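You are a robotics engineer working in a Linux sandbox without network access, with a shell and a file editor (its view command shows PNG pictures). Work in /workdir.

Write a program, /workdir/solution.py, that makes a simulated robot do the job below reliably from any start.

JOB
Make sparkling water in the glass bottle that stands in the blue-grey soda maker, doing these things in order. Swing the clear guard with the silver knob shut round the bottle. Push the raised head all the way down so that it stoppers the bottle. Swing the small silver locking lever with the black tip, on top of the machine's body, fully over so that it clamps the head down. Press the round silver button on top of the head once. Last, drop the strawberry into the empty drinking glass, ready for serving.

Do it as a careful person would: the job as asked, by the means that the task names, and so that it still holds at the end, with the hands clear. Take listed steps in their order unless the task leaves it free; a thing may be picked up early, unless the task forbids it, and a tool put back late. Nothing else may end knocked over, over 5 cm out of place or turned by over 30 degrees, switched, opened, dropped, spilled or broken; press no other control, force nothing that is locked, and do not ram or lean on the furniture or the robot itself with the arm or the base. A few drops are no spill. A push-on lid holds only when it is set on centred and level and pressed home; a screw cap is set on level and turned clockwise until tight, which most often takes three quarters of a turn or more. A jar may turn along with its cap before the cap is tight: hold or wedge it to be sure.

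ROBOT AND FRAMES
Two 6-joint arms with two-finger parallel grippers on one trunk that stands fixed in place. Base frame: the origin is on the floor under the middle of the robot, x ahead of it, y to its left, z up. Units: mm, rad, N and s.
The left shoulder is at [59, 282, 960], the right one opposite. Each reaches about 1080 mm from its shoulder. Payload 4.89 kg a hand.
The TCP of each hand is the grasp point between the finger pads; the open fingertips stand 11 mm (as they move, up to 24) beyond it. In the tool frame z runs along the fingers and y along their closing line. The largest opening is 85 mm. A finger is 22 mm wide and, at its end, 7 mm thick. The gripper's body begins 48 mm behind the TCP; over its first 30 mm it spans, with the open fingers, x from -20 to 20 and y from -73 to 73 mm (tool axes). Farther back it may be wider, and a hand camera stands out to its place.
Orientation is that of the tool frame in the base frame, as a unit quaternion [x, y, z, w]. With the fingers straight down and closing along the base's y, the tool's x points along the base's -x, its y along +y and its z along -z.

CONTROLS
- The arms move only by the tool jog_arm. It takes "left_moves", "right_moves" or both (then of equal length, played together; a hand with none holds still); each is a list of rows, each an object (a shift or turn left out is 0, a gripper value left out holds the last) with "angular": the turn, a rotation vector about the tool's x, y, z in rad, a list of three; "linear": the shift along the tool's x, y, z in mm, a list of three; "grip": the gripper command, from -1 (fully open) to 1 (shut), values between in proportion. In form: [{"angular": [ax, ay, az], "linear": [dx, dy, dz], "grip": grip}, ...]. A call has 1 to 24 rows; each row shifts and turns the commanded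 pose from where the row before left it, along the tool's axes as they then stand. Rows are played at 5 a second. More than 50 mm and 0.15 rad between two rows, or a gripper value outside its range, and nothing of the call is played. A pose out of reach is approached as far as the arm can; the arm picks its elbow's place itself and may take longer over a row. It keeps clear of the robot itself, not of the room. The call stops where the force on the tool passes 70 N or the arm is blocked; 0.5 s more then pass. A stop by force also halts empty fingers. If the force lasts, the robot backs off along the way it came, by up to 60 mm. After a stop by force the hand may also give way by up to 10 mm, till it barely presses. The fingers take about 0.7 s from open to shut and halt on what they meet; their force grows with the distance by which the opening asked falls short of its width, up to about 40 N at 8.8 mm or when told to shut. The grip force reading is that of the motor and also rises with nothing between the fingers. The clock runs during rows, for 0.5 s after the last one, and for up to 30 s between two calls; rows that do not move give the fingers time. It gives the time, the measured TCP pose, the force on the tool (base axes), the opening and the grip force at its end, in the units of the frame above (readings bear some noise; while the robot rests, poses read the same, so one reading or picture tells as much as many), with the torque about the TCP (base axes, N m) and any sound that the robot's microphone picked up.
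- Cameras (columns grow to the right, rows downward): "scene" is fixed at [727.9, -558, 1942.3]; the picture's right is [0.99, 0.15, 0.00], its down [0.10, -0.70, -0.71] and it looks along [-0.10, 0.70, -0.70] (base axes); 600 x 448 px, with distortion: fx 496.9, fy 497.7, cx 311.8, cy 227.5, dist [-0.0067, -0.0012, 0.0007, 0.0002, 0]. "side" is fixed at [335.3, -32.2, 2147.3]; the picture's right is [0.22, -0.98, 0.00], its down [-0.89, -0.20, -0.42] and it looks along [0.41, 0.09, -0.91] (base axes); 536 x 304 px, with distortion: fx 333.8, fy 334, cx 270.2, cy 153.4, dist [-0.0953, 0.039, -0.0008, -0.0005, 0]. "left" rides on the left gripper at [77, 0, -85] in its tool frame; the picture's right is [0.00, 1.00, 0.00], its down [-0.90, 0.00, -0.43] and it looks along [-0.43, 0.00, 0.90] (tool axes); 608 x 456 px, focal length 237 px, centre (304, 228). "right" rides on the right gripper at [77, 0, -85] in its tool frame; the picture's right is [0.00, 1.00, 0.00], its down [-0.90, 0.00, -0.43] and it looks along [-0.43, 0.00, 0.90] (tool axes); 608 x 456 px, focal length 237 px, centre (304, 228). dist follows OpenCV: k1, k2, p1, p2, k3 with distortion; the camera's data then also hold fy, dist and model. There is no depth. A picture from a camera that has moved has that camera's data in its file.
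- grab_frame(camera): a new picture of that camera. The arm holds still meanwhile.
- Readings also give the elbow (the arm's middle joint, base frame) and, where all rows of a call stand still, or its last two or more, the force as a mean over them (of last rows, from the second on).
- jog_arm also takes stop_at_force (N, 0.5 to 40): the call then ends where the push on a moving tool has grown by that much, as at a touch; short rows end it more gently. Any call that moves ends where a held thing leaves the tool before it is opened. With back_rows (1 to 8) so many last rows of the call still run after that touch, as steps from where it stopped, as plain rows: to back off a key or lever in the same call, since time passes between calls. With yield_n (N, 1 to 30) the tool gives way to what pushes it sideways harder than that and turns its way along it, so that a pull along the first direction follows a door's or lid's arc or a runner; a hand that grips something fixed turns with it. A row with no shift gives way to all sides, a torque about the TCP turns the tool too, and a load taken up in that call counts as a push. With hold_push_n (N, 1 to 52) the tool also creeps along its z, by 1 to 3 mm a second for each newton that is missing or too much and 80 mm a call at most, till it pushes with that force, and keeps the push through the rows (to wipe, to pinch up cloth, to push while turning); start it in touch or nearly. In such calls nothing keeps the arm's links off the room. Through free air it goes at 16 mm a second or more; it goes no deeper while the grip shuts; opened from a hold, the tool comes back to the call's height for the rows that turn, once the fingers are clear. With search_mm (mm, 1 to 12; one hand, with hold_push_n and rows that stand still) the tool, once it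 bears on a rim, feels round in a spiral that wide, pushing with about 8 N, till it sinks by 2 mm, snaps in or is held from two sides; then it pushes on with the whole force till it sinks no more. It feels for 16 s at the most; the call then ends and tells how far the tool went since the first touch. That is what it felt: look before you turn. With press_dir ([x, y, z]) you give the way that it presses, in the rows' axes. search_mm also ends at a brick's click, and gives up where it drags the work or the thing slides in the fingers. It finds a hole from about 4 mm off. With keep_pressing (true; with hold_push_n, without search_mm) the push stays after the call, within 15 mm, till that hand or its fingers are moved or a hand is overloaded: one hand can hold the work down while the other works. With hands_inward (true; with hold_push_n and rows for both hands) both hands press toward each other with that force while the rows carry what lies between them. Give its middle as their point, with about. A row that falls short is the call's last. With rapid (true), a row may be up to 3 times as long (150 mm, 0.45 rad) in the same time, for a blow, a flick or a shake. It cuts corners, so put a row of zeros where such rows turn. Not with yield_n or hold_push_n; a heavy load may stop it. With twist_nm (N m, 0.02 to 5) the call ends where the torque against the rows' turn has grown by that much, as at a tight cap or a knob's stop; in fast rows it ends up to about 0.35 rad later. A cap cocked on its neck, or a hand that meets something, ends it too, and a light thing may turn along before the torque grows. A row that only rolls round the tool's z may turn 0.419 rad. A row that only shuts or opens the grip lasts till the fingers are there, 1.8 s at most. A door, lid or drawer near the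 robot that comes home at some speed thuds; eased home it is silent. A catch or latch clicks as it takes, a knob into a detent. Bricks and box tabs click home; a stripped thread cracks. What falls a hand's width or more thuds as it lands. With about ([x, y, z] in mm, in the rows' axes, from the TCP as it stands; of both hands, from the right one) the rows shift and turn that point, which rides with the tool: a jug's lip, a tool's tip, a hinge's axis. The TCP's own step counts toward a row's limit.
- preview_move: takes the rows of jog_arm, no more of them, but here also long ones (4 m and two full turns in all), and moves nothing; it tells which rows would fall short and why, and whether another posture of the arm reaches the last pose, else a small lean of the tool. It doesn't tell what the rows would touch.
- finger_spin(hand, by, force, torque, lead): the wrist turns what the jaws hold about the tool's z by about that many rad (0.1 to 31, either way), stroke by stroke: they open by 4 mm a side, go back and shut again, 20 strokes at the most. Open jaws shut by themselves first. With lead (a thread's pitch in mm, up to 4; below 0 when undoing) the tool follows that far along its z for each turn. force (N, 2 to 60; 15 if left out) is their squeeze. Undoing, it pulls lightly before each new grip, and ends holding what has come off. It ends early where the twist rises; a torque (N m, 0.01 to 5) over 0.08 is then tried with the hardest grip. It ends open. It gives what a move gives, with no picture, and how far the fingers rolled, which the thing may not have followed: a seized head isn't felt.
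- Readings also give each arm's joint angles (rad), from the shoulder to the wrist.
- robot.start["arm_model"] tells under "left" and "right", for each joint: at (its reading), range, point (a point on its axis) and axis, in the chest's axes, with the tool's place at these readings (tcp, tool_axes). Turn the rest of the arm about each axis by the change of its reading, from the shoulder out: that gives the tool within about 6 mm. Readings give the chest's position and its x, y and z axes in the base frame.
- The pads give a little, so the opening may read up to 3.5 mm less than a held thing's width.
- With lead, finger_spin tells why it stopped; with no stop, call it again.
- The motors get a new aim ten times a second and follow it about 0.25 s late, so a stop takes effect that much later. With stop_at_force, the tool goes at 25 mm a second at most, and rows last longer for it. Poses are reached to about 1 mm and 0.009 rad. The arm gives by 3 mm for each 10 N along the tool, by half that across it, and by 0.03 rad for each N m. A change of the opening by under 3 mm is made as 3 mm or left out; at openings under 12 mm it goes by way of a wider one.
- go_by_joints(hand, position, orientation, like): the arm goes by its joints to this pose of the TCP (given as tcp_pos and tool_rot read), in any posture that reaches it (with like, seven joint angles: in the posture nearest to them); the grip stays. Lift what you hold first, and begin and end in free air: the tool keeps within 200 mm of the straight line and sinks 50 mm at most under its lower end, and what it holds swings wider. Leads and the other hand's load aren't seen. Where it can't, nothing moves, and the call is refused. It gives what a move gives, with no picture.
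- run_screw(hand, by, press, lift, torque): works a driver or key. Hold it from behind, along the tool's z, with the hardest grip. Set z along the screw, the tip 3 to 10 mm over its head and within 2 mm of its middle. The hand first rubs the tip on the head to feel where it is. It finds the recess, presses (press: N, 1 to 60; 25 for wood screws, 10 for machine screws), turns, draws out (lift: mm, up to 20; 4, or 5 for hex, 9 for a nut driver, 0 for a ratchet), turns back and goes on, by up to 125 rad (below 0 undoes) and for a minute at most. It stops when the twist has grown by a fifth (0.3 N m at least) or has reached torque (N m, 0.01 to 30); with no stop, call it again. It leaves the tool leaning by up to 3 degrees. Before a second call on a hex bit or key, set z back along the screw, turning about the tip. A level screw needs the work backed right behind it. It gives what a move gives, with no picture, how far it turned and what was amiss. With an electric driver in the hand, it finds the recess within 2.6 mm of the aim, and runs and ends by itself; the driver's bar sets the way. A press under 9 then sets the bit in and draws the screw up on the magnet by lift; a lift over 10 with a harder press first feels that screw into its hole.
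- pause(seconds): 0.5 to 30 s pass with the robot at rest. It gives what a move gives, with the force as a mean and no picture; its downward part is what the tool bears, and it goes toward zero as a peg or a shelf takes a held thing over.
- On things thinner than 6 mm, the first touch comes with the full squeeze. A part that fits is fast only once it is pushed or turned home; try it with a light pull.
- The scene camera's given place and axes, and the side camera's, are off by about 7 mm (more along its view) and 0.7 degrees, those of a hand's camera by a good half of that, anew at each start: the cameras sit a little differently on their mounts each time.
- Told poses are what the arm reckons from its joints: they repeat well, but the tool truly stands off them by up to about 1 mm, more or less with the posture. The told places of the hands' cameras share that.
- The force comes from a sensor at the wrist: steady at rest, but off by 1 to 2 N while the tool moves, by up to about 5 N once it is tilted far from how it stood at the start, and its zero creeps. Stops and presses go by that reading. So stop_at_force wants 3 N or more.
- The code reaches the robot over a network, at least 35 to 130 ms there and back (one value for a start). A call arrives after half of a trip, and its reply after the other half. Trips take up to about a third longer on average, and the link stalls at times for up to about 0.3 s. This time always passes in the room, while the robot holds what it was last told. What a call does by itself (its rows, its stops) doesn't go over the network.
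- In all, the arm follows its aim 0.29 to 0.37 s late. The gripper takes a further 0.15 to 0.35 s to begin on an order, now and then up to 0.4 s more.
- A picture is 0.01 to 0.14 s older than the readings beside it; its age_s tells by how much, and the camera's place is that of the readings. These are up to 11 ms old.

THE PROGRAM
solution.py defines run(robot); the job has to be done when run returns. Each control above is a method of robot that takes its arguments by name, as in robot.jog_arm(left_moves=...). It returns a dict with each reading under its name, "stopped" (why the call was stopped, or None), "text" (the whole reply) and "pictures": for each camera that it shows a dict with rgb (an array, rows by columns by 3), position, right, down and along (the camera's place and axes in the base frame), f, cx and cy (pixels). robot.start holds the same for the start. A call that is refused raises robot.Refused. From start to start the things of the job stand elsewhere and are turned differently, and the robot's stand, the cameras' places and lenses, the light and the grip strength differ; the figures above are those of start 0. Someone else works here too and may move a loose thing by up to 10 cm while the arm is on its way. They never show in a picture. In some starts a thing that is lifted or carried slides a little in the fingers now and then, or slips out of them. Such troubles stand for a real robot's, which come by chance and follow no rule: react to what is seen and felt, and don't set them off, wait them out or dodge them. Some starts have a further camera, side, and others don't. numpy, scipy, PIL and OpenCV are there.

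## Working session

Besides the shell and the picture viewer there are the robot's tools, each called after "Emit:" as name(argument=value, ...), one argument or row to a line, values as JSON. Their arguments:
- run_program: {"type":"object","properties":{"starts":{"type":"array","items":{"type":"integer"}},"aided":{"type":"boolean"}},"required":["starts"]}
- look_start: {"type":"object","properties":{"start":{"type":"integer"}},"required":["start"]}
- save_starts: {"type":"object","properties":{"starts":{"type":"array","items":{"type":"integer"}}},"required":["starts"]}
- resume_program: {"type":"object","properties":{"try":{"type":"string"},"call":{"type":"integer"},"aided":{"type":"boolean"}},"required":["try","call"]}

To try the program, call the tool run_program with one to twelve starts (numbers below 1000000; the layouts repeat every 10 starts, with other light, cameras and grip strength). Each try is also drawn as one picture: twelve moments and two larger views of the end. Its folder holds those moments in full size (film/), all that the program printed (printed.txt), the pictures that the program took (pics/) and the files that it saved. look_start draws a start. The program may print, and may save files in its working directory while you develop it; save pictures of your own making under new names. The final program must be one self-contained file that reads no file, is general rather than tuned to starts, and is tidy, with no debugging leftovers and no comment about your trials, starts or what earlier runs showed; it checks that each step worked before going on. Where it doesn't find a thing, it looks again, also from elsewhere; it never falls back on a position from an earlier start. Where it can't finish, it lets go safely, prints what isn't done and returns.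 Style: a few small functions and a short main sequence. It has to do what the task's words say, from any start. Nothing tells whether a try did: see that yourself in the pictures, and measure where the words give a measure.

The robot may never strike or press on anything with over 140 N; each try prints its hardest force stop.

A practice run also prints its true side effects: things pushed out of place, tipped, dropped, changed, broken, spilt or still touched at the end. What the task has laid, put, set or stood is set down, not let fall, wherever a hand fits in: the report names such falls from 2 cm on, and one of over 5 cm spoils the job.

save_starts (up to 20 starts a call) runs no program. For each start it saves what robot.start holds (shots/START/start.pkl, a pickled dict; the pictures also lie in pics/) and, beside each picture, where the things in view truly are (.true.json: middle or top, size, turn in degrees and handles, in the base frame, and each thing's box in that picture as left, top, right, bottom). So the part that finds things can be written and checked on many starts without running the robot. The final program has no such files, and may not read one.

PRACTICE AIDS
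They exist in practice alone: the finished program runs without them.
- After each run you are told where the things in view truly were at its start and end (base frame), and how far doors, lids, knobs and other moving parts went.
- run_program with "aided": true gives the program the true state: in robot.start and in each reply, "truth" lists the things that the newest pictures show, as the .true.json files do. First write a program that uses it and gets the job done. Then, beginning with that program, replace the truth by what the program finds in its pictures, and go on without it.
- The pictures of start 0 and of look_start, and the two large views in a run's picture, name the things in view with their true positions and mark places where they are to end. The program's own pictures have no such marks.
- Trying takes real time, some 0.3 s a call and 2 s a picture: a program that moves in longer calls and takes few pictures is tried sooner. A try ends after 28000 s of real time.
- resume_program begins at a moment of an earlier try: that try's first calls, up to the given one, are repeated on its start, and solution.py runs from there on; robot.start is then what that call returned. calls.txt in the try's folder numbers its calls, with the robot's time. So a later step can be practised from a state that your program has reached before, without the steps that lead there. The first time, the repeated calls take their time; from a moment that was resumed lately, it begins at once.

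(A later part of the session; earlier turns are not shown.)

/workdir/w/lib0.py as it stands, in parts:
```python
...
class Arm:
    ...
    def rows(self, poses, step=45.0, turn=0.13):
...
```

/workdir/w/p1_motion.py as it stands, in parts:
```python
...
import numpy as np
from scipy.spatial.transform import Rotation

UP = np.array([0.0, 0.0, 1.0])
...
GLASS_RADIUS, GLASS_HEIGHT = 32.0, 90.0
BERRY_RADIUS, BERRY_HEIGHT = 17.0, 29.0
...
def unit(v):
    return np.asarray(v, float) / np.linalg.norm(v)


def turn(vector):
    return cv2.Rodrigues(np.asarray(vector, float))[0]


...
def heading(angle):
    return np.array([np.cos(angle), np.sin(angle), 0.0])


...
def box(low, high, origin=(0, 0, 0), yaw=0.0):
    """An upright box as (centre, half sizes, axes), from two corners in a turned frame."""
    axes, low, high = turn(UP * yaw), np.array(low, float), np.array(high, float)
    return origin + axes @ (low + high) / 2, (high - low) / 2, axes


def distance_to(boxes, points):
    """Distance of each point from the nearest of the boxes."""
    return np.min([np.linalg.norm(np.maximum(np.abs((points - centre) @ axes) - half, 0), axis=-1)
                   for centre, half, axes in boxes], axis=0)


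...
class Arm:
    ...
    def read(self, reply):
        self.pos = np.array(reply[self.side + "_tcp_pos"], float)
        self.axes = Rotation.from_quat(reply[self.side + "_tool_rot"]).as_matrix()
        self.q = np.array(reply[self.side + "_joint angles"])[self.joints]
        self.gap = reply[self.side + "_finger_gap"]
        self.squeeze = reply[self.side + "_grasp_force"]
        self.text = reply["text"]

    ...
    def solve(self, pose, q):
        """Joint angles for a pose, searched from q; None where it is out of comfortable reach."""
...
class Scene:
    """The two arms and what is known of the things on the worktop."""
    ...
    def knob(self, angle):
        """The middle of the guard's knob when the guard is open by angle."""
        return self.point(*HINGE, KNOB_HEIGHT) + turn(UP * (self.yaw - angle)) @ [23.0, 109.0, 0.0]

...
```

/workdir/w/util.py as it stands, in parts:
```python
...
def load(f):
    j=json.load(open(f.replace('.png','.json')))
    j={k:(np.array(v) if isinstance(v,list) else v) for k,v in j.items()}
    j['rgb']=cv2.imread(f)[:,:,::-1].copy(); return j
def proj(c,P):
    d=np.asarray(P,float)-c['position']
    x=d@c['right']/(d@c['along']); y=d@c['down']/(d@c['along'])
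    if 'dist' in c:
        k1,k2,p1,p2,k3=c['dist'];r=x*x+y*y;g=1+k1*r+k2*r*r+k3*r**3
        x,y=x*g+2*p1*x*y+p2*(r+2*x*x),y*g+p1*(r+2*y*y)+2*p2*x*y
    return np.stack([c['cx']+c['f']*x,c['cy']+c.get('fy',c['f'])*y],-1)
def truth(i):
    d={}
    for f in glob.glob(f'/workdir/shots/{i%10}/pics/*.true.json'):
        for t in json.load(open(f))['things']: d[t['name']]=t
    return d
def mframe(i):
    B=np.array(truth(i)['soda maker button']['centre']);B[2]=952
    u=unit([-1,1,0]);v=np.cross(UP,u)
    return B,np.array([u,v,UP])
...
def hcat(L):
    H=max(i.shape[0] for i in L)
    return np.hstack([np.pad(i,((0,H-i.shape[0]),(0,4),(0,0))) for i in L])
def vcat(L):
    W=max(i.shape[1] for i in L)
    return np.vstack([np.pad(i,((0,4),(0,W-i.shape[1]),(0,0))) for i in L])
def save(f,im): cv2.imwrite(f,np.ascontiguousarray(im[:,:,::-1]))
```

View /workdir/w/a.png

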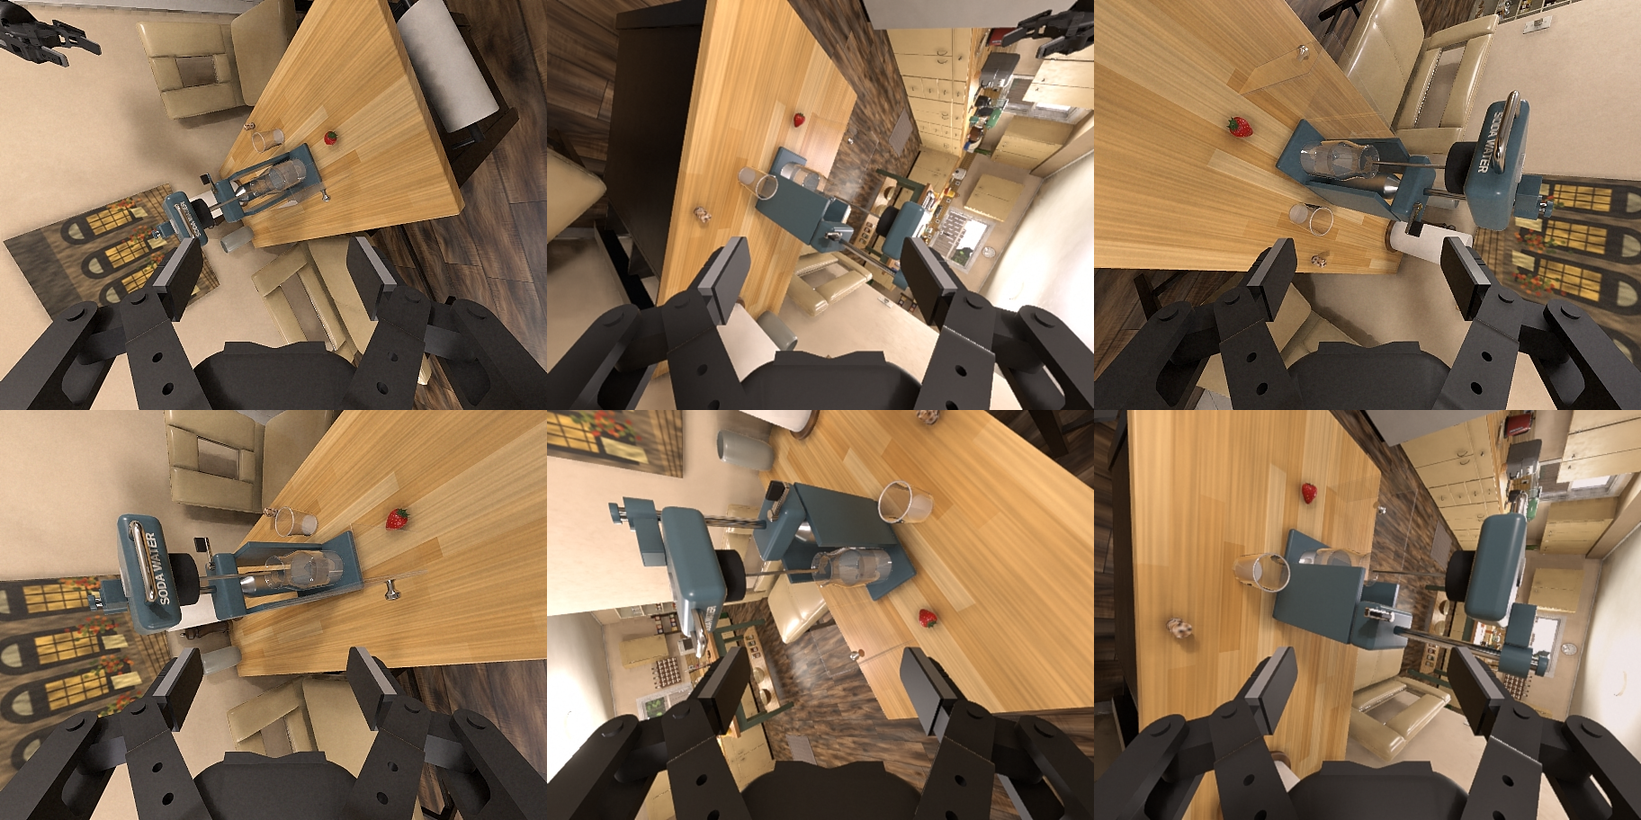

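```bash
cd /workdir; cat >> w/util.py <<'EOF'
def views(i,run='007'):
    fs=sorted(glob.glob(f'/workdir/runs/{run}_start{i}/pics/*.png'))
    out=[]
    for f in fs:
        if '/000_' in f: continue
        c=load(f); c['name']=f.split('_')[-1][:-4]; out.append(c)
    return out
EOF
cat > w/t7.py <<'EOF'
from util import *
L=[]
for i in range(10):
    V=views(i); row=[]
    for c in V[:3]:
        f=cv2.GaussianBlur(c['rgb'].astype(np.float32),(0,0),1)
        t=np.log((f[...,1]+f[...,2])/2+12)-np.log(f[...,0]+12)
        B,A=mframe(i)
        P=B+np.array([[-10,0,400],[-80,65,120],[-110,0,250],[45,0,12],[300,0,0]])@A
        uv=proj(c,P).astype(int).clip(0,447)
        print(i,c['name'][:2],t[uv[:,1],uv[:,0]],'pct',np.percentile(t,[50,90,97]),end=' | ')
        if i in(0,3,5,8): row.append(cv2.applyColorMap(np.clip(128+t*400,0,255).astype(np.uint8),cv2.COLORMAP_JET)[:,:,::-1])
    print()
    if row: L.append(hcat(row))
save('w/a.png',cv2.resize(vcat(L),None,fx=.6,fy=.6,interpolation=cv2.INTER_AREA))
EOF
python3 w/t7.py
```

```text
0 le [-0.02 -0.34  0.18  0.23 -0.33] pct [-0.18 -0.05 -0.02] | 0 ri [ 0.22  0.15  0.09  0.18 -0.34] pct [-0.2  -0.03  0.06] | 0 sc [ 0.28  0.07  0.29 -0.   -0.31] pct [-0.22  0.03  0.28] | 
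1 le [-0.06 -0.15  0.17  0.26 -0.31] pct [-0.16 -0.01  0.  ] | 1 ri [ 0.29  0.19  0.13  0.12 -0.29] pct [-0.15  0.02  0.07] | 1 sc [ 0.32  0.2   0.05  0.32 -0.23] pct [-0.15  0.09  0.33] | 
2 le [-0.    0.03 -0.    0.1  -0.29] pct [-0.15 -0.01  0.03] | 2 ri [ 0.19  0.1   0.07  0.14 -0.36] pct [-0.23 -0.02  0.04] | 2 sc [-0.01  0.06  0.27 -0.13 -0.36] pct [-0.23 -0.    0.23] | 
3 le [-0.28 -0.13 -0.11 -0.1  -0.36] pct [-0.25 -0.12 -0.07] | 3 ri [ 0.21  0.1   0.08  0.12 -0.33] pct [-0.22 -0.03  0.05] | 3 sc [ 0.16  0.15  0.18 -0.1  -0.36] pct [-0.3  -0.06  0.18] | 
4 le [-0.2  -0.22  0.26  0.24 -0.27] pct [-0.15 -0.01  0.01] | 4 ri [ 0.21  0.15 -0.01  0.14 -0.31] pct [-0.2  -0.01  0.03] | 4 sc [ 0.2   0.06  0.22  0.05 -0.31] pct [-0.22 -0.01  0.18] | 
5 le [ 0.02 -0.15 -0.05  0.08 -0.43] pct [-0.24 -0.09 -0.07] | 5 ri [ 0.16  0.08 -0.02  0.06 -0.4 ] pct [-0.27 -0.09 -0.  ] | 5 sc [ 0.05  0.03  0.16 -0.18 -0.43] pct [-0.32 -0.09  0.14] | 
6 le [ 0.2  -0.1   0.11  0.03 -0.3 ] pct [-0.15 -0.01  0.04] | 6 ri [ 0.21  0.11  0.04  0.16 -0.37] pct [-0.23 -0.05  0.06] | 6 sc [ 0.2  -0.01  0.2   0.14 -0.35] pct [-0.29 -0.05  0.19] | 
7 le [-0.22  0.05  0.06  0.18 -0.31] pct [-0.14  0.    0.04] | 7 ri [ 0.18  0.17  0.07  0.19 -0.27] pct [-0.14  0.02  0.09] | 7 sc [ 0.29  0.08  0.31  0.16 -0.27] pct [-0.15  0.07  0.3 ] | 
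8 le [-0.18 -0.08  0.05  0.17 -0.34] pct [-0.17 -0.04  0.01] | 8 ri [ 0.24  0.16  0.03  0.2  -0.29] pct [-0.15  0.03  0.1 ] | 8 sc [ 0.25  0.08  0.26  0.02 -0.32] pct [-0.15  0.03  0.22] | 
9 le [-0.05 -0.01  0.08  0.16 -0.32] pct [-0.16 -0.02  0.02] | 9 ri [ 0.28  0.22  0.06  0.23 -0.27] pct [-0.11  0.08  0.15] | 9 sc [ 0.29  0.09  0.3   0.02 -0.29] pct [-0.16  0.05  0.29] | 
```

View /workdir/w/a.png

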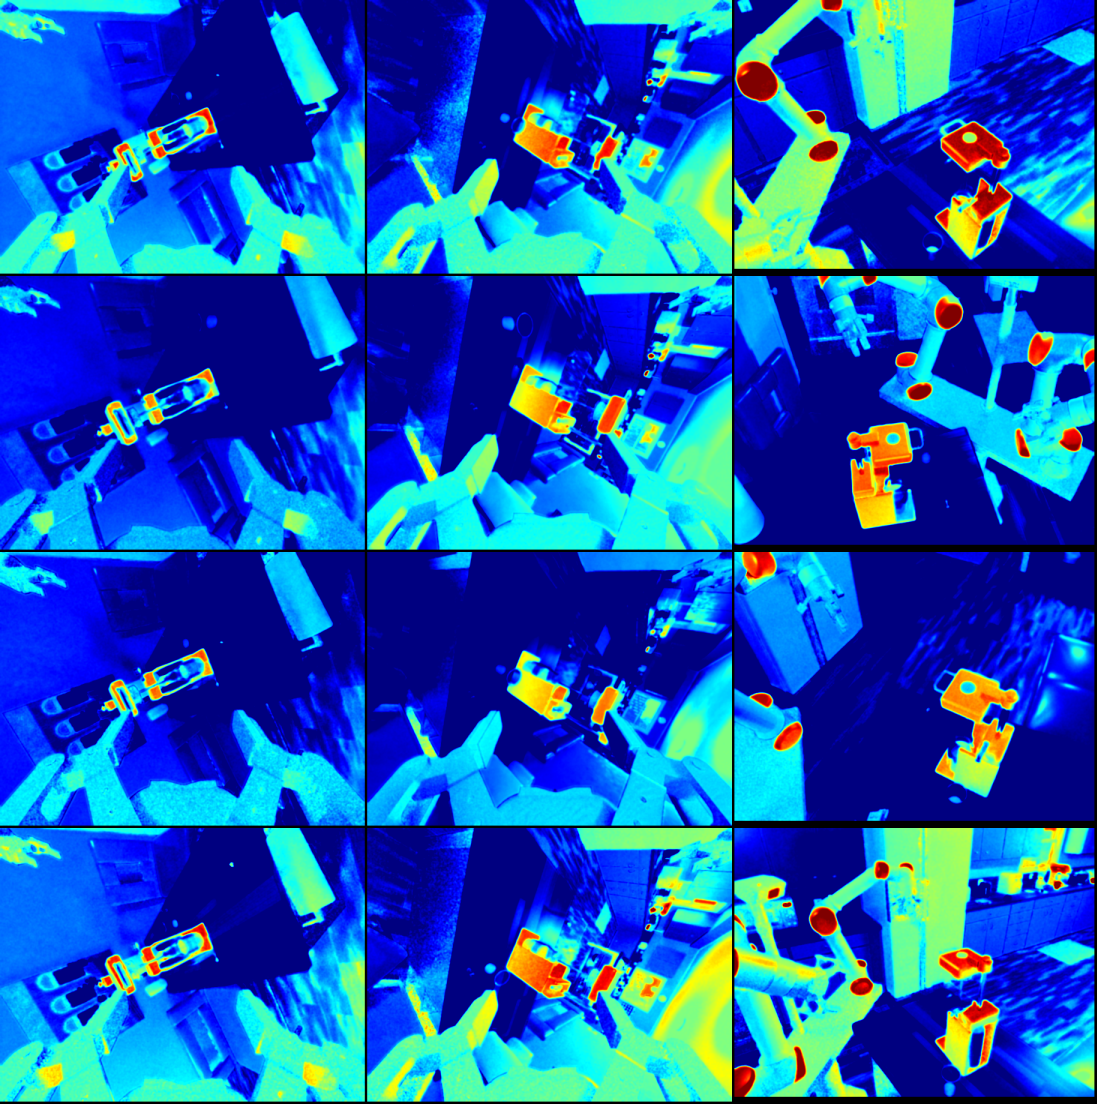

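```bash
cd /workdir; cat > w/p2_vision.py <<'EOF'


# ---------------------------------------------------------------- pictures

class View:
    """A picture and its camera; mount is that camera's shift and turn from where it is told to be."""

    def __init__(self, picture, mount):
        self.rgb, self.mount = np.asarray(picture["rgb"], np.float32)[..., :3], mount
        self.position = np.array(picture["position"], float)
        self.axes = np.column_stack([picture[key] for key in ("right", "down", "along")])
        self.focal = np.array([picture["f"], picture.get("fy", picture["f"])])
        self.middle = np.array([picture["cx"], picture["cy"]]) - 0.5
        self.radial = picture.get("dist", [0.0, 0.0])[:2]
        red, green, blue = cv2.split(cv2.GaussianBlur(self.rgb, (0, 0), 0.7) + 10)
        self.cool = green + blue - 2 * red
        self.teal = np.log(green / red)

    def camera(self, mount=None):
        mount = self.mount if mount is None else mount
        return self.position + self.axes @ mount[:3], self.axes @ turn(mount[3:])

    def pixels(self, points, mount=None):
        position, axes = self.camera(mount)
        local = (points - position) @ axes
        flat = local[..., :2] / np.maximum(local[..., 2:], 1.0)
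        square = np.minimum((flat ** 2).sum(-1, keepdims=True), 2.0)
        return self.middle + self.focal * flat * (1 + self.radial[0] * square + self.radial[1] * square ** 2)


def sample(image, pixels, outside=np.nan):
    """The image's values at pixels (column, row)."""
    return ndimage.map_coordinates(image, np.moveaxis(pixels[..., ::-1], -1, 0), order=1, cval=outside)


# ---------------------------------------------------------------- finding the machine

def rounded_box(low, high, radius):
    """Points whose hull is a box with rounded edges."""
    low, high = np.array(low, float) + radius, np.array(high, float) - radius
    spokes = np.array([unit(d) for d in product((0, 1, 2), repeat=3) if any(d)])
    return np.vstack([np.where(corner, high, low) + radius * spokes * (2 * np.array(corner) - 1)
                      for corner in product((0, 1), repeat=3)])


DIMS = dict(back=-145, front=55, half=65, base=18, rb=5, wfront=-18, wtop=225, whalf=65, wback=-145, win=55,
            tback=-145, tfront=-72, thalf=65, tlow=225, ttop=270, rt=8, hback=-70, hfront=50, hhalf=65, hlow=226, htop=270, rh=10)


def machine_parts(lift):
    """The machine's blue-grey parts, each as the points of its hull."""
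    d = DIMS
    return [rounded_box((d["back"], -d["half"], 0), (d["front"], d["half"], d["base"]), d["rb"]),
            rounded_box((d["wback"], -d["whalf"], 10), (d["wfront"], -d["win"], d["wtop"]), 1),
            rounded_box((d["wback"], d["win"], 10), (d["wfront"], d["whalf"], d["wtop"]), 1),
            rounded_box((d["tback"], -d["thalf"], d["tlow"]), (d["tfront"], d["thalf"], d["ttop"]), d["rt"]),
            rounded_box((d["hback"], -d["hhalf"], d["hlow"]), (d["hfront"], d["hhalf"], d["htop"]), d["rh"]) + UP * lift,
            rounded_box((-132, -16, 270), (-40, 16, 296), 5) + UP * lift]


def placed(points, pose):
    """Machine coordinates to the base frame, for a pose (x, y, z, yaw)."""
    return pose[:3] + points @ turn(UP * pose[3]).T


def rough_poses(views, lift, count=4):
    """The likeliest machine poses: those that put its parts where the pictures are blue-grey."""
    cell, corner, shape = 20.0, np.array([200.0, -700.0, 700.0]), (55, 70, 45)
    grid = corner + cell * np.moveaxis(np.indices(shape), 0, -1)
    votes = 0.0
    for view in views:
        colour = np.clip((view.teal - np.percentile(view.teal, 85)) / 0.1, 0, 1)
        votes = votes + sample(cv2.GaussianBlur(colour, (0, 0), 3), view.pixels(grid), 0.0)
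    inside = np.vstack([part.min(0) + np.array(list(product((0.12, 0.5, 0.88), repeat=3))) * np.ptp(part, axis=0)
                        for part in machine_parts(lift)])
    found = []
    for yaw in np.radians(np.arange(0, 360, 15)):
        steps = np.rint(placed(inside, np.array([0, 0, 0, yaw])) / cell).astype(int) + (9, 9, 0)
        score = sum(votes[i:i + 37, j:j + 52, k:k + 21] for i, j, k in steps)
        best = np.unravel_index(score.argmax(), score.shape)
        found.append((score.max(), np.r_[corner + cell * np.add(best, (9, 9, 0)), yaw]))
    return [pose for _, pose in sorted(found, key=lambda item: -item[0])[:count]]


def outline(view, pose, parts):
    """Points on the machine's outline in a view (machine coordinates), and the outward normals there."""
    hulls, points, normals = [], [], []
    for part in parts:
        flat = view.pixels(placed(part, pose)).astype(np.float32)
        ring = cv2.convexHull(flat, returnPoints=False)[:, 0]
        hulls.append(flat[ring])
    for part, hull in zip(parts[:-1], hulls):
        flat = view.pixels(placed(part, pose)).astype(np.float32)
        ring = cv2.convexHull(flat, returnPoints=False)[:, 0]
        for a, b in zip(ring, np.roll(ring, -1)):
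            edge = flat[b] - flat[a]
            for share in np.linspace(0, 1, min(int(np.linalg.norm(edge) / 4), 60) + 2)[1:-1]:
                normal = unit([edge[1], -edge[0]])
                beyond = tuple((flat[a] + share * edge + 3 * normal).tolist())
                if all(cv2.pointPolygonTest(other, beyond, False) < 0 for other in hulls):
                    points.append(part[a] + share * (part[b] - part[a]))
                    normals.append(normal)
    return np.reshape(points, (-1, 3)), np.reshape(normals, (-1, 2))


def match_outline(view, pose, parts, reach):
    """Outline points, their normals, and where along these the picture's blue-grey ends."""
    points, normals = outline(view, pose, parts)
    start, offsets = view.pixels(placed(points, pose)), np.arange(-reach, reach + 0.1, 0.25)
    line = start[:, None] + offsets[:, None] * normals[:, None]
    drop = np.nan_to_num(sample(view.cool, line - normals[:, None]) - sample(view.cool, line + normals[:, None]))
    drop *= sample(view.teal, line - 2.5 * normals[:, None], -1.0) > np.percentile(view.teal, 80)
    best = drop.argmax(1)
    seen = (drop.max(1) > 12) & (best > 0) & (best < len(offsets) - 1)
    return points[seen], normals[seen], line[np.arange(len(line)), best][seen], len(points)


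def fit_machine(views, pose, lift, calibrate=False):
    """Refine the pose on the outlines, with calibrate the cameras' mounts too; also gives the share that fits."""
    parts = machine_parts(lift)
    mounts = list({id(view.mount): view.mount for view in views}.values()) if calibrate else []
    spread = np.tile([2.5, 2.5, 3.0, 0.005, 0.005, 0.005], len(mounts))

    def misses(state):
        for k, mount in enumerate(mounts):
            mount[:] = state[4 + 6 * k:10 + 6 * k]
        return np.concatenate([((view.pixels(placed(points, state[:4])) - seen) * normals).sum(1)
                               for view, (points, normals, seen, _) in zip(views, matches)])

    state = np.concatenate([pose] + mounts)
    for reach in (14, 10, 7, 4, 3, 2):
        matches = [match_outline(view, state[:4], parts, reach) for view in views]
        if sum(len(match[0]) for match in matches) < 30:
            return pose, 0.0
        state = optimize.least_squares(lambda s: np.r_[misses(s) / (0.2 * reach), 2 * s[4:] / spread], state,
                                       loss="soft_l1", x_scale="jac", max_nfev=15).x
    return state[:4], np.sum(np.abs(misses(state)) < 1.0) / sum(match[3] for match in matches)
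EOF
sed -i 's/^from scipy.spatial.transform import Rotation/from scipy import ndimage, optimize\nfrom scipy.spatial.transform import Rotation/' w/p1_motion.py
cat > w/t8.py <<'EOF'
from util import views,mframe,save,hcat,vcat,truth
import time,sys
exec(open('w/p1_motion.py').read());exec(open('w/p2_vision.py').read())
np.set_printoptions(precision=1,suppress=True,linewidth=170)
def err(p,i):
    B,A=mframe(i); return np.r_[p[:3]-B,(np.degrees(p[3])-135+180)%360-180]
if __name__=='__main__':
  for i in range(10):
    M={k:np.zeros(6) for k in('left','right','scene')}
    V=[View(c,M[c['name']]) for c in views(i)]
    t=time.time();P=rough_poses(V[:3],154);t1=time.time()
    F=[fit_machine(V[:3],p,154) for p in P];t2=time.time()
    p,q=max(F,key=lambda f:f[1])
    p2,q2=fit_machine(V[:2]+V[3:],p,154,True);t3=time.time()
    print(i,err(P[0],i),np.array([f[1] for f in F])*100,err(p,i),err(p2,i),round(q2,2),*[M[k]*[1,1,1,573,573,573] for k in('left','right')],np.array([t1-t,t2-t1,t3-t2]))
EOF
python3 w/t8.py
```

```text
0 [  9.  19. -12. -15.] [62.1 61.6 61.9 61.6] [ 2.2  1.6 -2.8 -0.4] [-0.4  1.2  1.7 -0.4] 0.61 [ 0.4 -1.8 -6.5 -1.  -2.7 -1.5] [ 1.1  1.5 -2.8 -1.2 -1.2  0.1] [0.1 0.8 0.5]
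1 [  5.  23. -12. -15.] [41.  40.2 41.  40.8] [-3.3  1.6  1.5 -0.6] [-0.3  0.2  2.  -0.1] 0.59 [ -2.3   1.4 -12.6  -2.1   2.   -2. ] [-2.9  2.2 -8.  -2.2 -3.2  1.3] [0.1 0.8 0.5]
2 [  0.  -1. -12.   0.] [30.4 28.3 29.  15.7] [  2.9  -4.7 -12.6  -1.8] [ 0.6  1.5  1.8 -0.4] 0.57 [-1.6  2.7 -3.2  0.2  1.4  2.8] [-6.8 -1.5  6.9 -0.7  4.3 -0.7] [0.1 0.7 0.5]
3 [ 0. -1.  8.  0.] [36.6 36.1 36.1 35.9] [-8.8  2.7  3.8 -0.6] [ 0.1  1.5  2.3 -0.5] 0.55 [ 4.2  1.2 -0.5  0.6  3.2 -1. ] [-0.8  3.4  2.4  0.4  2.1  1.6] [0.1 0.7 0.5]
4 [ 14.  23. -12. -15.] [36.2 37.4 36.5 36.5] [-12.6   8.4  -0.4   0.1] [ 1.1 -0.3  1.  -0.4] 0.59 [ -0.8  -1.9 -10.8  -0.1  -0.9   1.1] [ 3.2  0.7  0.9 -1.4  0.6 -0.5] [0.1 0.7 0.5]
5 [ 25.  14. -12. -15.] [53.5 53.5 53.5 53.2] [ 6.2 -3.7 -6.  -0.2] [-0.2  0.4  2.4 -0.6] 0.57 [  0.5   2.4 -10.2   1.1  -3.7   5.6] [-3.1  0.8 -0.9 -5.8 -0.4 -1. ] [0.1 0.7 0.5]
6 [-5.  3.  8.  0.] [38.4 36.9 38.4 22.5] [-3.5 -3.2 -0.9  0.2] [-0.9  0.7  2.1 -0.4] 0.59 [ 0.5  5.9  2.  -0.4 -3.1  2.6] [-2.7 -2.8  1.6 -1.3  2.6  1.4] [0.1 0.7 0.5]
7 [ 25.  14. -12. -15.] [40.  39.8 40.5 39.9] [ 6.  -2.6  3.  -0. ] [-0.3 -0.   2.7 -0.5] 0.6 [-1.4  0.4  3.2  2.9  1.7  4.7] [-2.8  2.1 -6.6 -2.6  0.4 -3.1] [0.1 0.7 0.5]
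8 [  5.  -6. -12.   0.] [48.6 48.4 46.4 47.7] [  5.  -12.3   0.1  -0.4] [ 1.1  0.6  1.8 -0.4] 0.59 [ 0.3  1.1  2.5 -3.   1.5 -0.3] [ 2.1 -2.7 -3.6 -5.5 -2.  -6.3] [0.1 0.7 0.5]
9 [-15.  14. -12.   0.] [38.6 38.6 41.  38.8] [-7.4  2.9  2.2 -1. ] [ 0.1 -0.5  1.9 -0.7] 0.57 [-3.   3.7 -3.7  1.   4.1  2.6] [-1.  -2.3  3.7 -1.8  5.  -0.3] [0.1 0.8 0.5]
```

```bash
cd /workdir; cat > w/t9.py <<'EOF'
exec(open('w/t8.py').read().split("if __name__")[0])
keys=list(DIMS)
def outline2(view,pose,parts):
    pts,nor=outline(view,pose,parts)
    rec=[]
    # recover (part,a,b,share)
    for pi,part in enumerate(parts[:-1]):
        flat=view.pixels(placed(part,pose)).astype(np.float32);ring=cv2.convexHull(flat,returnPoints=False)[:,0]
        for a,b in zip(ring,np.roll(ring,-1)):
            for s in np.linspace(0,1,min(int(np.linalg.norm(flat[b]-flat[a])/4),60)+2)[1:-1]:
                rec.append((pi*208+a,pi*208+b,s))
    return np.array(rec)
data=[]
for i in range(10):
    M={k:np.zeros(6) for k in('left','right','scene')}
    V=[View(c,M[c['name']]) for c in views(i)];V=V[:2]+V[3:]
    B,A=mframe(i);p=np.r_[B,np.radians(135)]
    p2,_=fit_machine(V,p,154,True);data.append((V,M,p,p2))
for it in range(4):
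    parts=machine_parts(153.7);allp=np.vstack(parts);rows=[];res=[]
    d0=np.array([DIMS[k] for k in keys],float);dP=[]
    for k in keys:
        DIMS[k]+=1;dP.append(np.vstack(machine_parts(153.7))-allp);DIMS[k]-=1
    nd=len(keys);N=nd+16*10
    for i,(V,M,p,p2) in enumerate(data):
        for v in V:
            pts,nor,seen,_=match_outline(v,p2,parts,3)
            rec=outline2(v,p2,parts);a=rec[:,0].astype(int);b=rec[:,1].astype(int);s=rec[:,2:3]
            cand=allp[a]*(1-s)+allp[b]*s
            ix=np.linalg.norm(pts[:,None]-cand[None],axis=2).argmin(1);a,b,s=a[ix],b[ix],s[ix]
            f=lambda P,pose,m:((v.pixels(placed(P,pose),m)-seen)*nor).sum(1)
            r=f(pts,p2,v.mount);J=np.zeros((len(r),N))
            for k in range(nd): J[:,k]=(f(pts+.1*(dP[k][a]*(1-s)+dP[k][b]*s),p2,v.mount)-r)/.1
            o=nd+16*i
            for k in range(4): e=np.eye(4)[k]*1e-3;J[:,o+k]=(f(pts,p2+e,v.mount)-r)/1e-3
            o2=o+4+(0 if v.mount is M['left'] else 6)
            for k in range(6): e=np.eye(6)[k]*1e-4;J[:,o2+k]=(f(pts,p2,v.mount+e)-r)/1e-4
            w=1/np.sqrt(1+(r/.5)**2)/.5;rows.append(J*w[:,None]);res.append(r*w)
    J=np.vstack(rows);r=np.concatenate(res);H=J.T@J;g=J.T@r
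    H[:nd,:nd]+=np.eye(nd)*2
    for i,(V,M,p,p2) in enumerate(data):
        o=nd+16*i;W=np.r_[[1/.15**2]*3,1/.0005**2,np.tile(1/np.array([2.5,2.5,4,.005,.005,.005])**2,2)]
        H[o:o+16,o:o+16]+=np.diag(W);g[o:o+16]+=W*np.r_[p2-p,M['left'],M['right']]
    dx=-np.linalg.solve(H,g)
    for k,kk in enumerate(keys): DIMS[kk]+=dx[k]
    for i,(V,M,p,p2) in enumerate(data):
        o=nd+16*i;p2+=dx[o:o+4];M['left']+=dx[o+4:o+10];M['right']+=dx[o+10:o+16]
    print(it,len(r),np.median(abs(r)),{k:round(float(v),1) for k,v in DIMS.items()})
V,M,p,p2=data[5];L=[]
for v in V[2:]:
    im=cv2.resize(v.rgb.astype(np.uint8),None,fx=2,fy=2,interpolation=cv2.INTER_CUBIC)
    pts,nor=outline(v,p2,parts)
    for q in v.pixels(placed(pts,p2)): cv2.circle(im,tuple(np.rint(q*2+.5).astype(int).tolist()),1,(255,0,255),-1)
    L.append(im[130:620,220:1050])
save('w/a.png',vcat([hcat(L[:2]),hcat(L[2:])]))
EOF
python3 w/t9.py
```

```text
0 9489 0.7071068156046418 {'back': -146.3, 'front': 55.0, 'half': 64.2, 'base': 20.8, 'rb': 8.5, 'wfront': -19.2, 'wtop': 225.7, 'whalf': 64.6, 'wback': -143.5, 'win': 54.2, 'tback': -143.2, 'tfront': -72.0, 'thalf': 64.8, 'tlow': 226.4, 'ttop': 270.5, 'rt': 8.8, 'hback': -69.1, 'hfront': 49.8, 'hhalf': 65.0, 'hlow': 227.2, 'htop': 270.3, 'rh': 11.8}
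1 9375 0.7071067344842731 {'back': -146.4, 'front': 54.9, 'half': 63.9, 'base': 22.0, 'rb': 9.6, 'wfront': -19.7, 'wtop': 225.3, 'whalf': 64.4, 'wback': -142.8, 'win': 53.8, 'tback': -142.8, 'tfront': -72.0, 'thalf': 64.6, 'tlow': 226.4, 'ttop': 270.0, 'rt': 9.2, 'hback': -68.8, 'hfront': 49.3, 'hhalf': 65.0, 'hlow': 226.7, 'htop': 269.4, 'rh': 12.0}
2 9363 0.447213625655216 {'back': -146.4, 'front': 54.8, 'half': 63.7, 'base': 22.8, 'rb': 10.2, 'wfront': -20.0, 'wtop': 225.0, 'whalf': 64.3, 'wback': -142.4, 'win': 53.6, 'tback': -142.5, 'tfront': -71.9, 'thalf': 64.5, 'tlow': 226.2, 'ttop': 269.8, 'rt': 9.4, 'hback': -68.5, 'hfront': 49.0, 'hhalf': 64.9, 'hlow': 226.4, 'htop': 268.8, 'rh': 11.9}
3 9364 0.4472136198531822 {'back': -146.6, 'front': 54.7, 'half': 63.6, 'base': 23.2, 'rb': 10.6, 'wfront': -20.1, 'wtop': 224.9, 'whalf': 64.2, 'wback': -142.2, 'win': 53.5, 'tback': -142.4, 'tfront': -71.8, 'thalf': 64.4, 'tlow': 226.2, 'ttop': 269.6, 'rt': 9.6, 'hback': -68.3, 'hfront': 48.8, 'hhalf': 64.8, 'hlow': 226.3, 'htop': 268.5, 'rh': 11.9}
```

View /workdir/w/a.png

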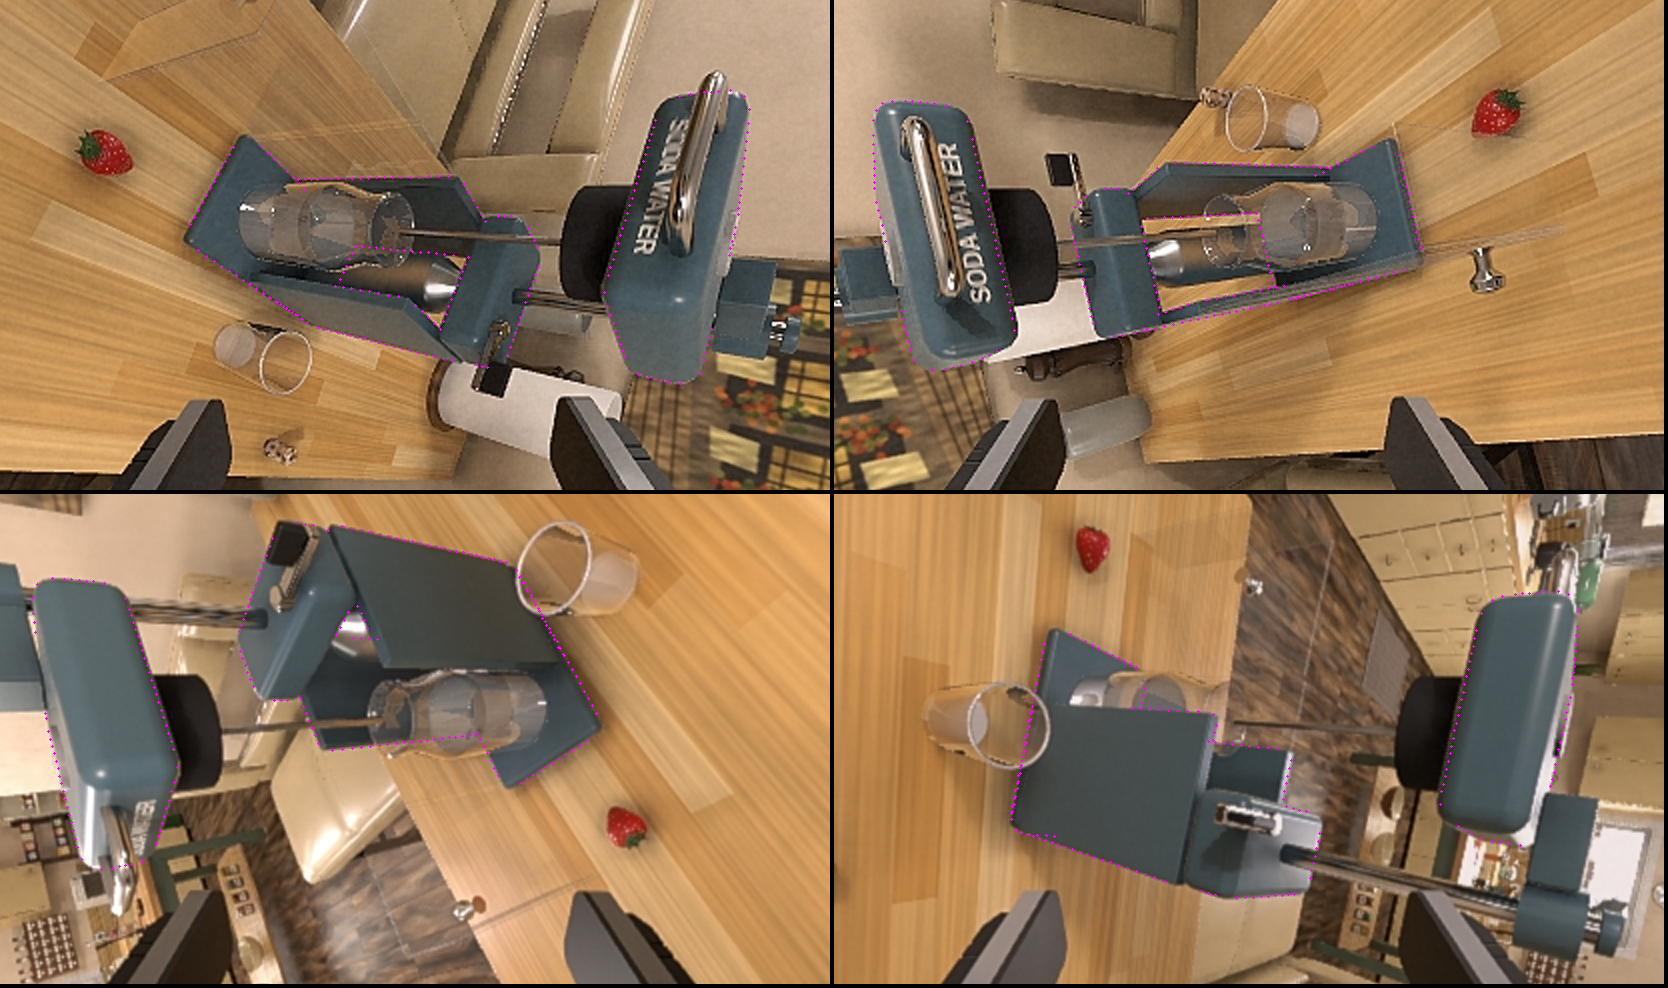

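```bash
cd /workdir; python3 - <<'EOF'
s=open('w/p2_vision.py').read()
a=s.index('DIMS = dict');b=s.index('def placed')
s=s[:a]+'''def machine_parts(lift):
    """The machine's foot, walls, top, head and the head's bracket, each as the points of its hull."""
    return [rounded_box((-145, -64, 0), (55, 64, 21), 8),
            rounded_box((-143, -64.5, 10), (-20, -54, 225), 1),
            rounded_box((-143, 54, 10), (-20, 64.5, 225), 1),
            rounded_box((-143, -64.5, 226), (-72, 64.5, 270), 9),
            rounded_box((-69, -65, 226.5), (49, 65, 269), 12) + UP * lift,
            rounded_box((-132, -16, 270), (-40, 16, 296), 5) + UP * lift]


'''+s[b:]
open('w/p2_vision.py','w').write(s)
EOF
cat > w/t10.py <<'EOF'
exec(open('w/t8.py').read().split("if __name__")[0])
import pickle
D={}
for i in range(10):
    M={k:np.zeros(6) for k in('left','right','scene')}
    V=[View(c,M[c['name']]) for c in views(i)]
    p=rough_poses(V[:3],154)[0];p,_=fit_machine(V[:3],p,154)
    p,q=fit_machine(V,p,154,True);D[i]=(p,M);print(i,err(p,i),round(q,2))
pickle.dump(D,open('w/calib.pkl','wb'))
rows=[]
for i in (0,4,6,8):
    p,M=D[i];V=[View(c,M[c['name']]) for c in views(i)];G=np.array(truth(i)['juice glass']['centre']);row=[]
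    for h in (6,89):
      for v in (V[1],V[3],V[5],V[6]):
        g=np.arange(-50,50,.5);X,Y=np.meshgrid(g,g);uv=v.pixels(np.stack([X+G[0],Y+G[1],X*0+952+h],-1)).astype(np.float32)
        im=cv2.remap(v.rgb.astype(np.uint8),uv[...,0],uv[...,1],cv2.INTER_CUBIC)
        for a in np.arange(0,6.28,.4):
            r=42 if h<50 else 63;cv2.circle(im,(int(100+r*np.cos(a)),int(100+r*np.sin(a))),1,(0,0,255),-1)
        row.append(im)
    rows.append(hcat(row))
save('w/a.png',vcat(rows))
EOF
python3 w/t10.py
```

```text
0 [-0.2  0.8  0.  -0.1] 0.75
1 [ 0.3 -0.2  0.1  0.1] 0.75
2 [ 0.7  1.   0.3 -0.1] 0.7
3 [ 0.3  1.1  0.5 -0.2] 0.7
4 [ 1.2 -0.5 -0.9 -0.1] 0.73
5 [-0.1 -0.1  0.7 -0.3] 0.71
6 [-0.6  0.4  0.3 -0.1] 0.75
7 [-0.1 -0.4  0.7 -0.2] 0.75
8 [ 1.2  0.2 -0.1 -0.1] 0.76
9 [ 0.2 -1.   0.3 -0.3] 0.7
```

View /workdir/w/a.png

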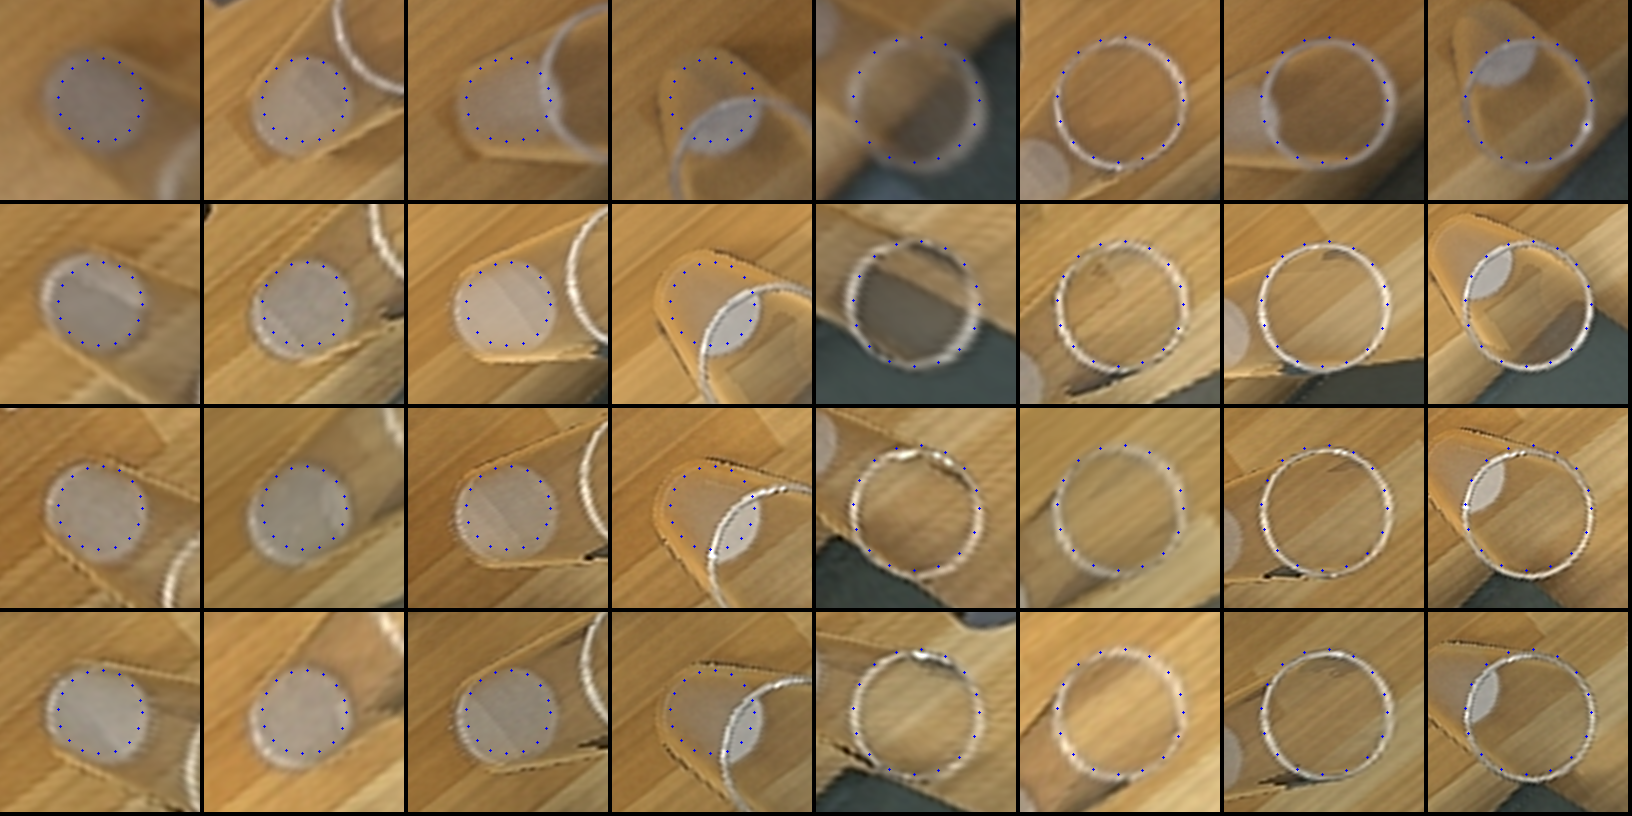

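```bash
cd /workdir; cat > w/p3_things.py <<'EOF'


# ---------------------------------------------------------------- finding the other things

def worktop_grid(scene, height, cell):
    """Points at this height over all of the worktop that the hands reach."""
    x, y = np.meshgrid(np.arange(250, 1050, cell), np.arange(-550, 550, cell), indexing="ij")
    return np.stack([x, y, np.full(x.shape, scene.origin[2] + height)], -1)


def find_glass(scene, views):
    """The middle of the glass's foot, found by its bright rim; None where no rim shows."""
    cell = 1.5
    grid, scores = worktop_grid(scene, GLASS_HEIGHT - 2, cell), []
    for view in views:
        pale = sample(np.log(view.rgb[..., 2] + 20), view.pixels(grid)).astype(np.float32)
        score = 0.0
        for angle in np.linspace(0, 2 * np.pi, 32, endpoint=False):
            inner, rim, outer = (np.roll(pale, np.rint(-heading(angle)[:2] * radius / cell).astype(int), (0, 1))
                                 for radius in GLASS_RADIUS + np.array([-6, 0, 6]))
            score += np.nan_to_num(np.clip((rim - np.maximum(inner, outer)) / 0.1, 0, 1)) / 32
        scores.append(cv2.GaussianBlur(score, (0, 0), 0.8))
    score = np.sort(scores, axis=0)[-2:].mean(0)
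    score[distance_to([box((-145, -65, 0), (55, 65, 200), scene.origin, scene.yaw)], grid) < 20] = 0
    best = np.unravel_index(score.argmax(), score.shape)
    DEBUG.append((score.max(), score[np.linalg.norm(grid - grid[best], axis=-1) > 20].max()))
    return np.r_[grid[best][:2], scene.origin[2]] if score[best] > 0.35 else None


def berry_colours(view):
    """Masks of the strawberry's red and of its leaves' green."""
    red, green, blue = cv2.split(cv2.GaussianBlur(view.rgb, (0, 0), 0.7))
    return (((red > 1.9 * green + 5) & (red > 1.9 * blue + 5)).astype(np.float32),
            ((green > 1.05 * red) & (green > 1.3 * blue + 3)).astype(np.float32))


def find_berry(scene, views):
    """The point under the strawberry and the heading of its leaves (None if hidden); None where it isn't seen."""
    cell = 1.5
    grid = worktop_grid(scene, BERRY_HEIGHT / 2, cell)
    maps = [[sample(mask, view.pixels(grid), 0.0) for mask in berry_colours(view)] for view in views]
    scores = [cv2.blur(red, (15, 15)) - 1.5 * cv2.blur(red, (61, 61)) for red, _ in maps]
    score = np.sort(scores, axis=0)[-2:].mean(0)
    best = np.unravel_index(score.argmax(), score.shape)
    DEBUG.append((score.max(), score[np.linalg.norm(grid - grid[best], axis=-1) > 50].max()))
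    if score[best] < 0.4:
        return None
    near = np.linalg.norm(grid - grid[best], axis=-1) < 32
    red, green = np.mean([m for m, s in zip(maps, scores) if s[best] > 0.3], axis=0)[:, near]
    middle = np.average(grid[near], axis=0, weights=red + 0.5 * green)
    leaves = np.average(grid[near], axis=0, weights=green) - middle if green.sum() > 8 else np.zeros(3)
    return np.r_[middle[:2], scene.origin[2]], np.arctan2(leaves[1], leaves[0]) if np.linalg.norm(leaves) > 7 else None


def find_guard(scene, views):
    """How far the guard is open, found by the glints of its silver knob; None where no knob shows."""
    angles = np.radians(np.arange(0, 121))
    knobs, scores = np.array([scene.knob(angle) for angle in angles]), []
    spots = np.array([(x, y) for x, y in product(range(-8, 9, 2), repeat=2) if x * x + y * y <= 72])
    for view in views:
        grey = np.log(view.rgb.mean(-1) + 20)
        busy = np.minimum(*(np.abs(cv2.Sobel(grey, cv2.CV_32F, *d)) for d in ((1, 0), (0, 1))))
        scores.append(sample(busy, view.pixels(knobs[:, None] + spots @ view.axes.T[:2])).mean(1))
    score = np.exp(np.nanmean(np.log(scores), axis=0))
    DEBUG.append((score.max(), score[np.abs(angles - angles[score.argmax()]) > 0.25].max()))
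    return angles[score.argmax()]
EOF
cat > w/t11.py <<'EOF'
exec(open('w/t8.py').read().split("if __name__")[0]);exec(open('w/p3_things.py').read())
import pickle
np.set_printoptions(precision=2,suppress=True,linewidth=200)
D=pickle.load(open('w/calib.pkl','rb'));DEBUG=[]
for i in range(10):
    p,M=D[i];V=[View(c,M[c['name']]) for c in views(i)];T=truth(i)
    S=Scene.__new__(Scene);S.origin=p[:3];S.yaw=p[3];DEBUG.clear();t=time.time()
    g=find_glass(S,V);g3=find_glass(S,V[:3]);b=find_berry(S,V);k=find_guard(S,V)
    e=lambda a,n:None if a is None else (a[:2]-T[n]['centre'][:2]).round(1)
    print(i,e(g,'juice glass'),e(g3,'juice glass'),e(b[0],'strawberry'),b[1] and round((np.degrees(b[1])-T['strawberry']['yaw']+180)%360-180),round(np.degrees(k)),np.array(DEBUG).ravel(),round(time.time()-t,1))
EOF
python3 w/t11.py
```

```text
0 [-0.5  0.5] [-0.5  2. ] [-2.3  1.9] 2 91 [0.91 0.28 0.76 0.26 0.82 0.18 0.45 0.12] 1.6
1 [-0.5  0.5] [1. 2.] [0.5 2.1] 4 90 [0.87 0.31 0.58 0.27 0.82 0.01 0.4  0.14] 1.5
2 [0.5 1. ] [-1.   2.5] [-0.2  2. ] None 91 [0.91 0.34 0.74 0.34 0.81 0.17 0.45 0.14] 1.4
3 [-1.  1.] [-1.   2.5] [-1.7  0.3] None 90 [0.76 0.29 0.73 0.27 0.82 0.26 0.41 0.14] 1.5
4 [2.  0.5] [ 0.5 -1. ] [0.2 1.9] -2 90 [0.82 0.34 0.69 0.33 0.81 0.21 0.48 0.14] 1.5
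5 [-0.5  0. ] [-0.5  1.5] [-2.4  1.3] 0 90 [0.87 0.33 0.83 0.28 0.82 0.26 0.55 0.14] 1.5
6 [2.  1.5] [0.5 1.5] [-2.3  0.3] -6 90 [0.78 0.33 0.74 0.3  0.83 0.13 0.49 0.16] 1.5
7 [1.5 2. ] [1.5 2. ] [-2.  -0.9] 3 91 [0.79 0.31 0.79 0.31 0.79 0.16 0.57 0.15] 1.5
8 [1.5 1. ] [1.5 2.5] [1.1 1.7] 6 90 [0.84 0.32 0.81 0.32 0.8  0.12 0.57 0.16] 1.4
9 [ 0.5 -0.5] [-1.  1.] [-1.8 -1.9] 12 90 [0.82 0.31 0.73 0.31 0.81 0.11 0.48 0.13] 1.4
```

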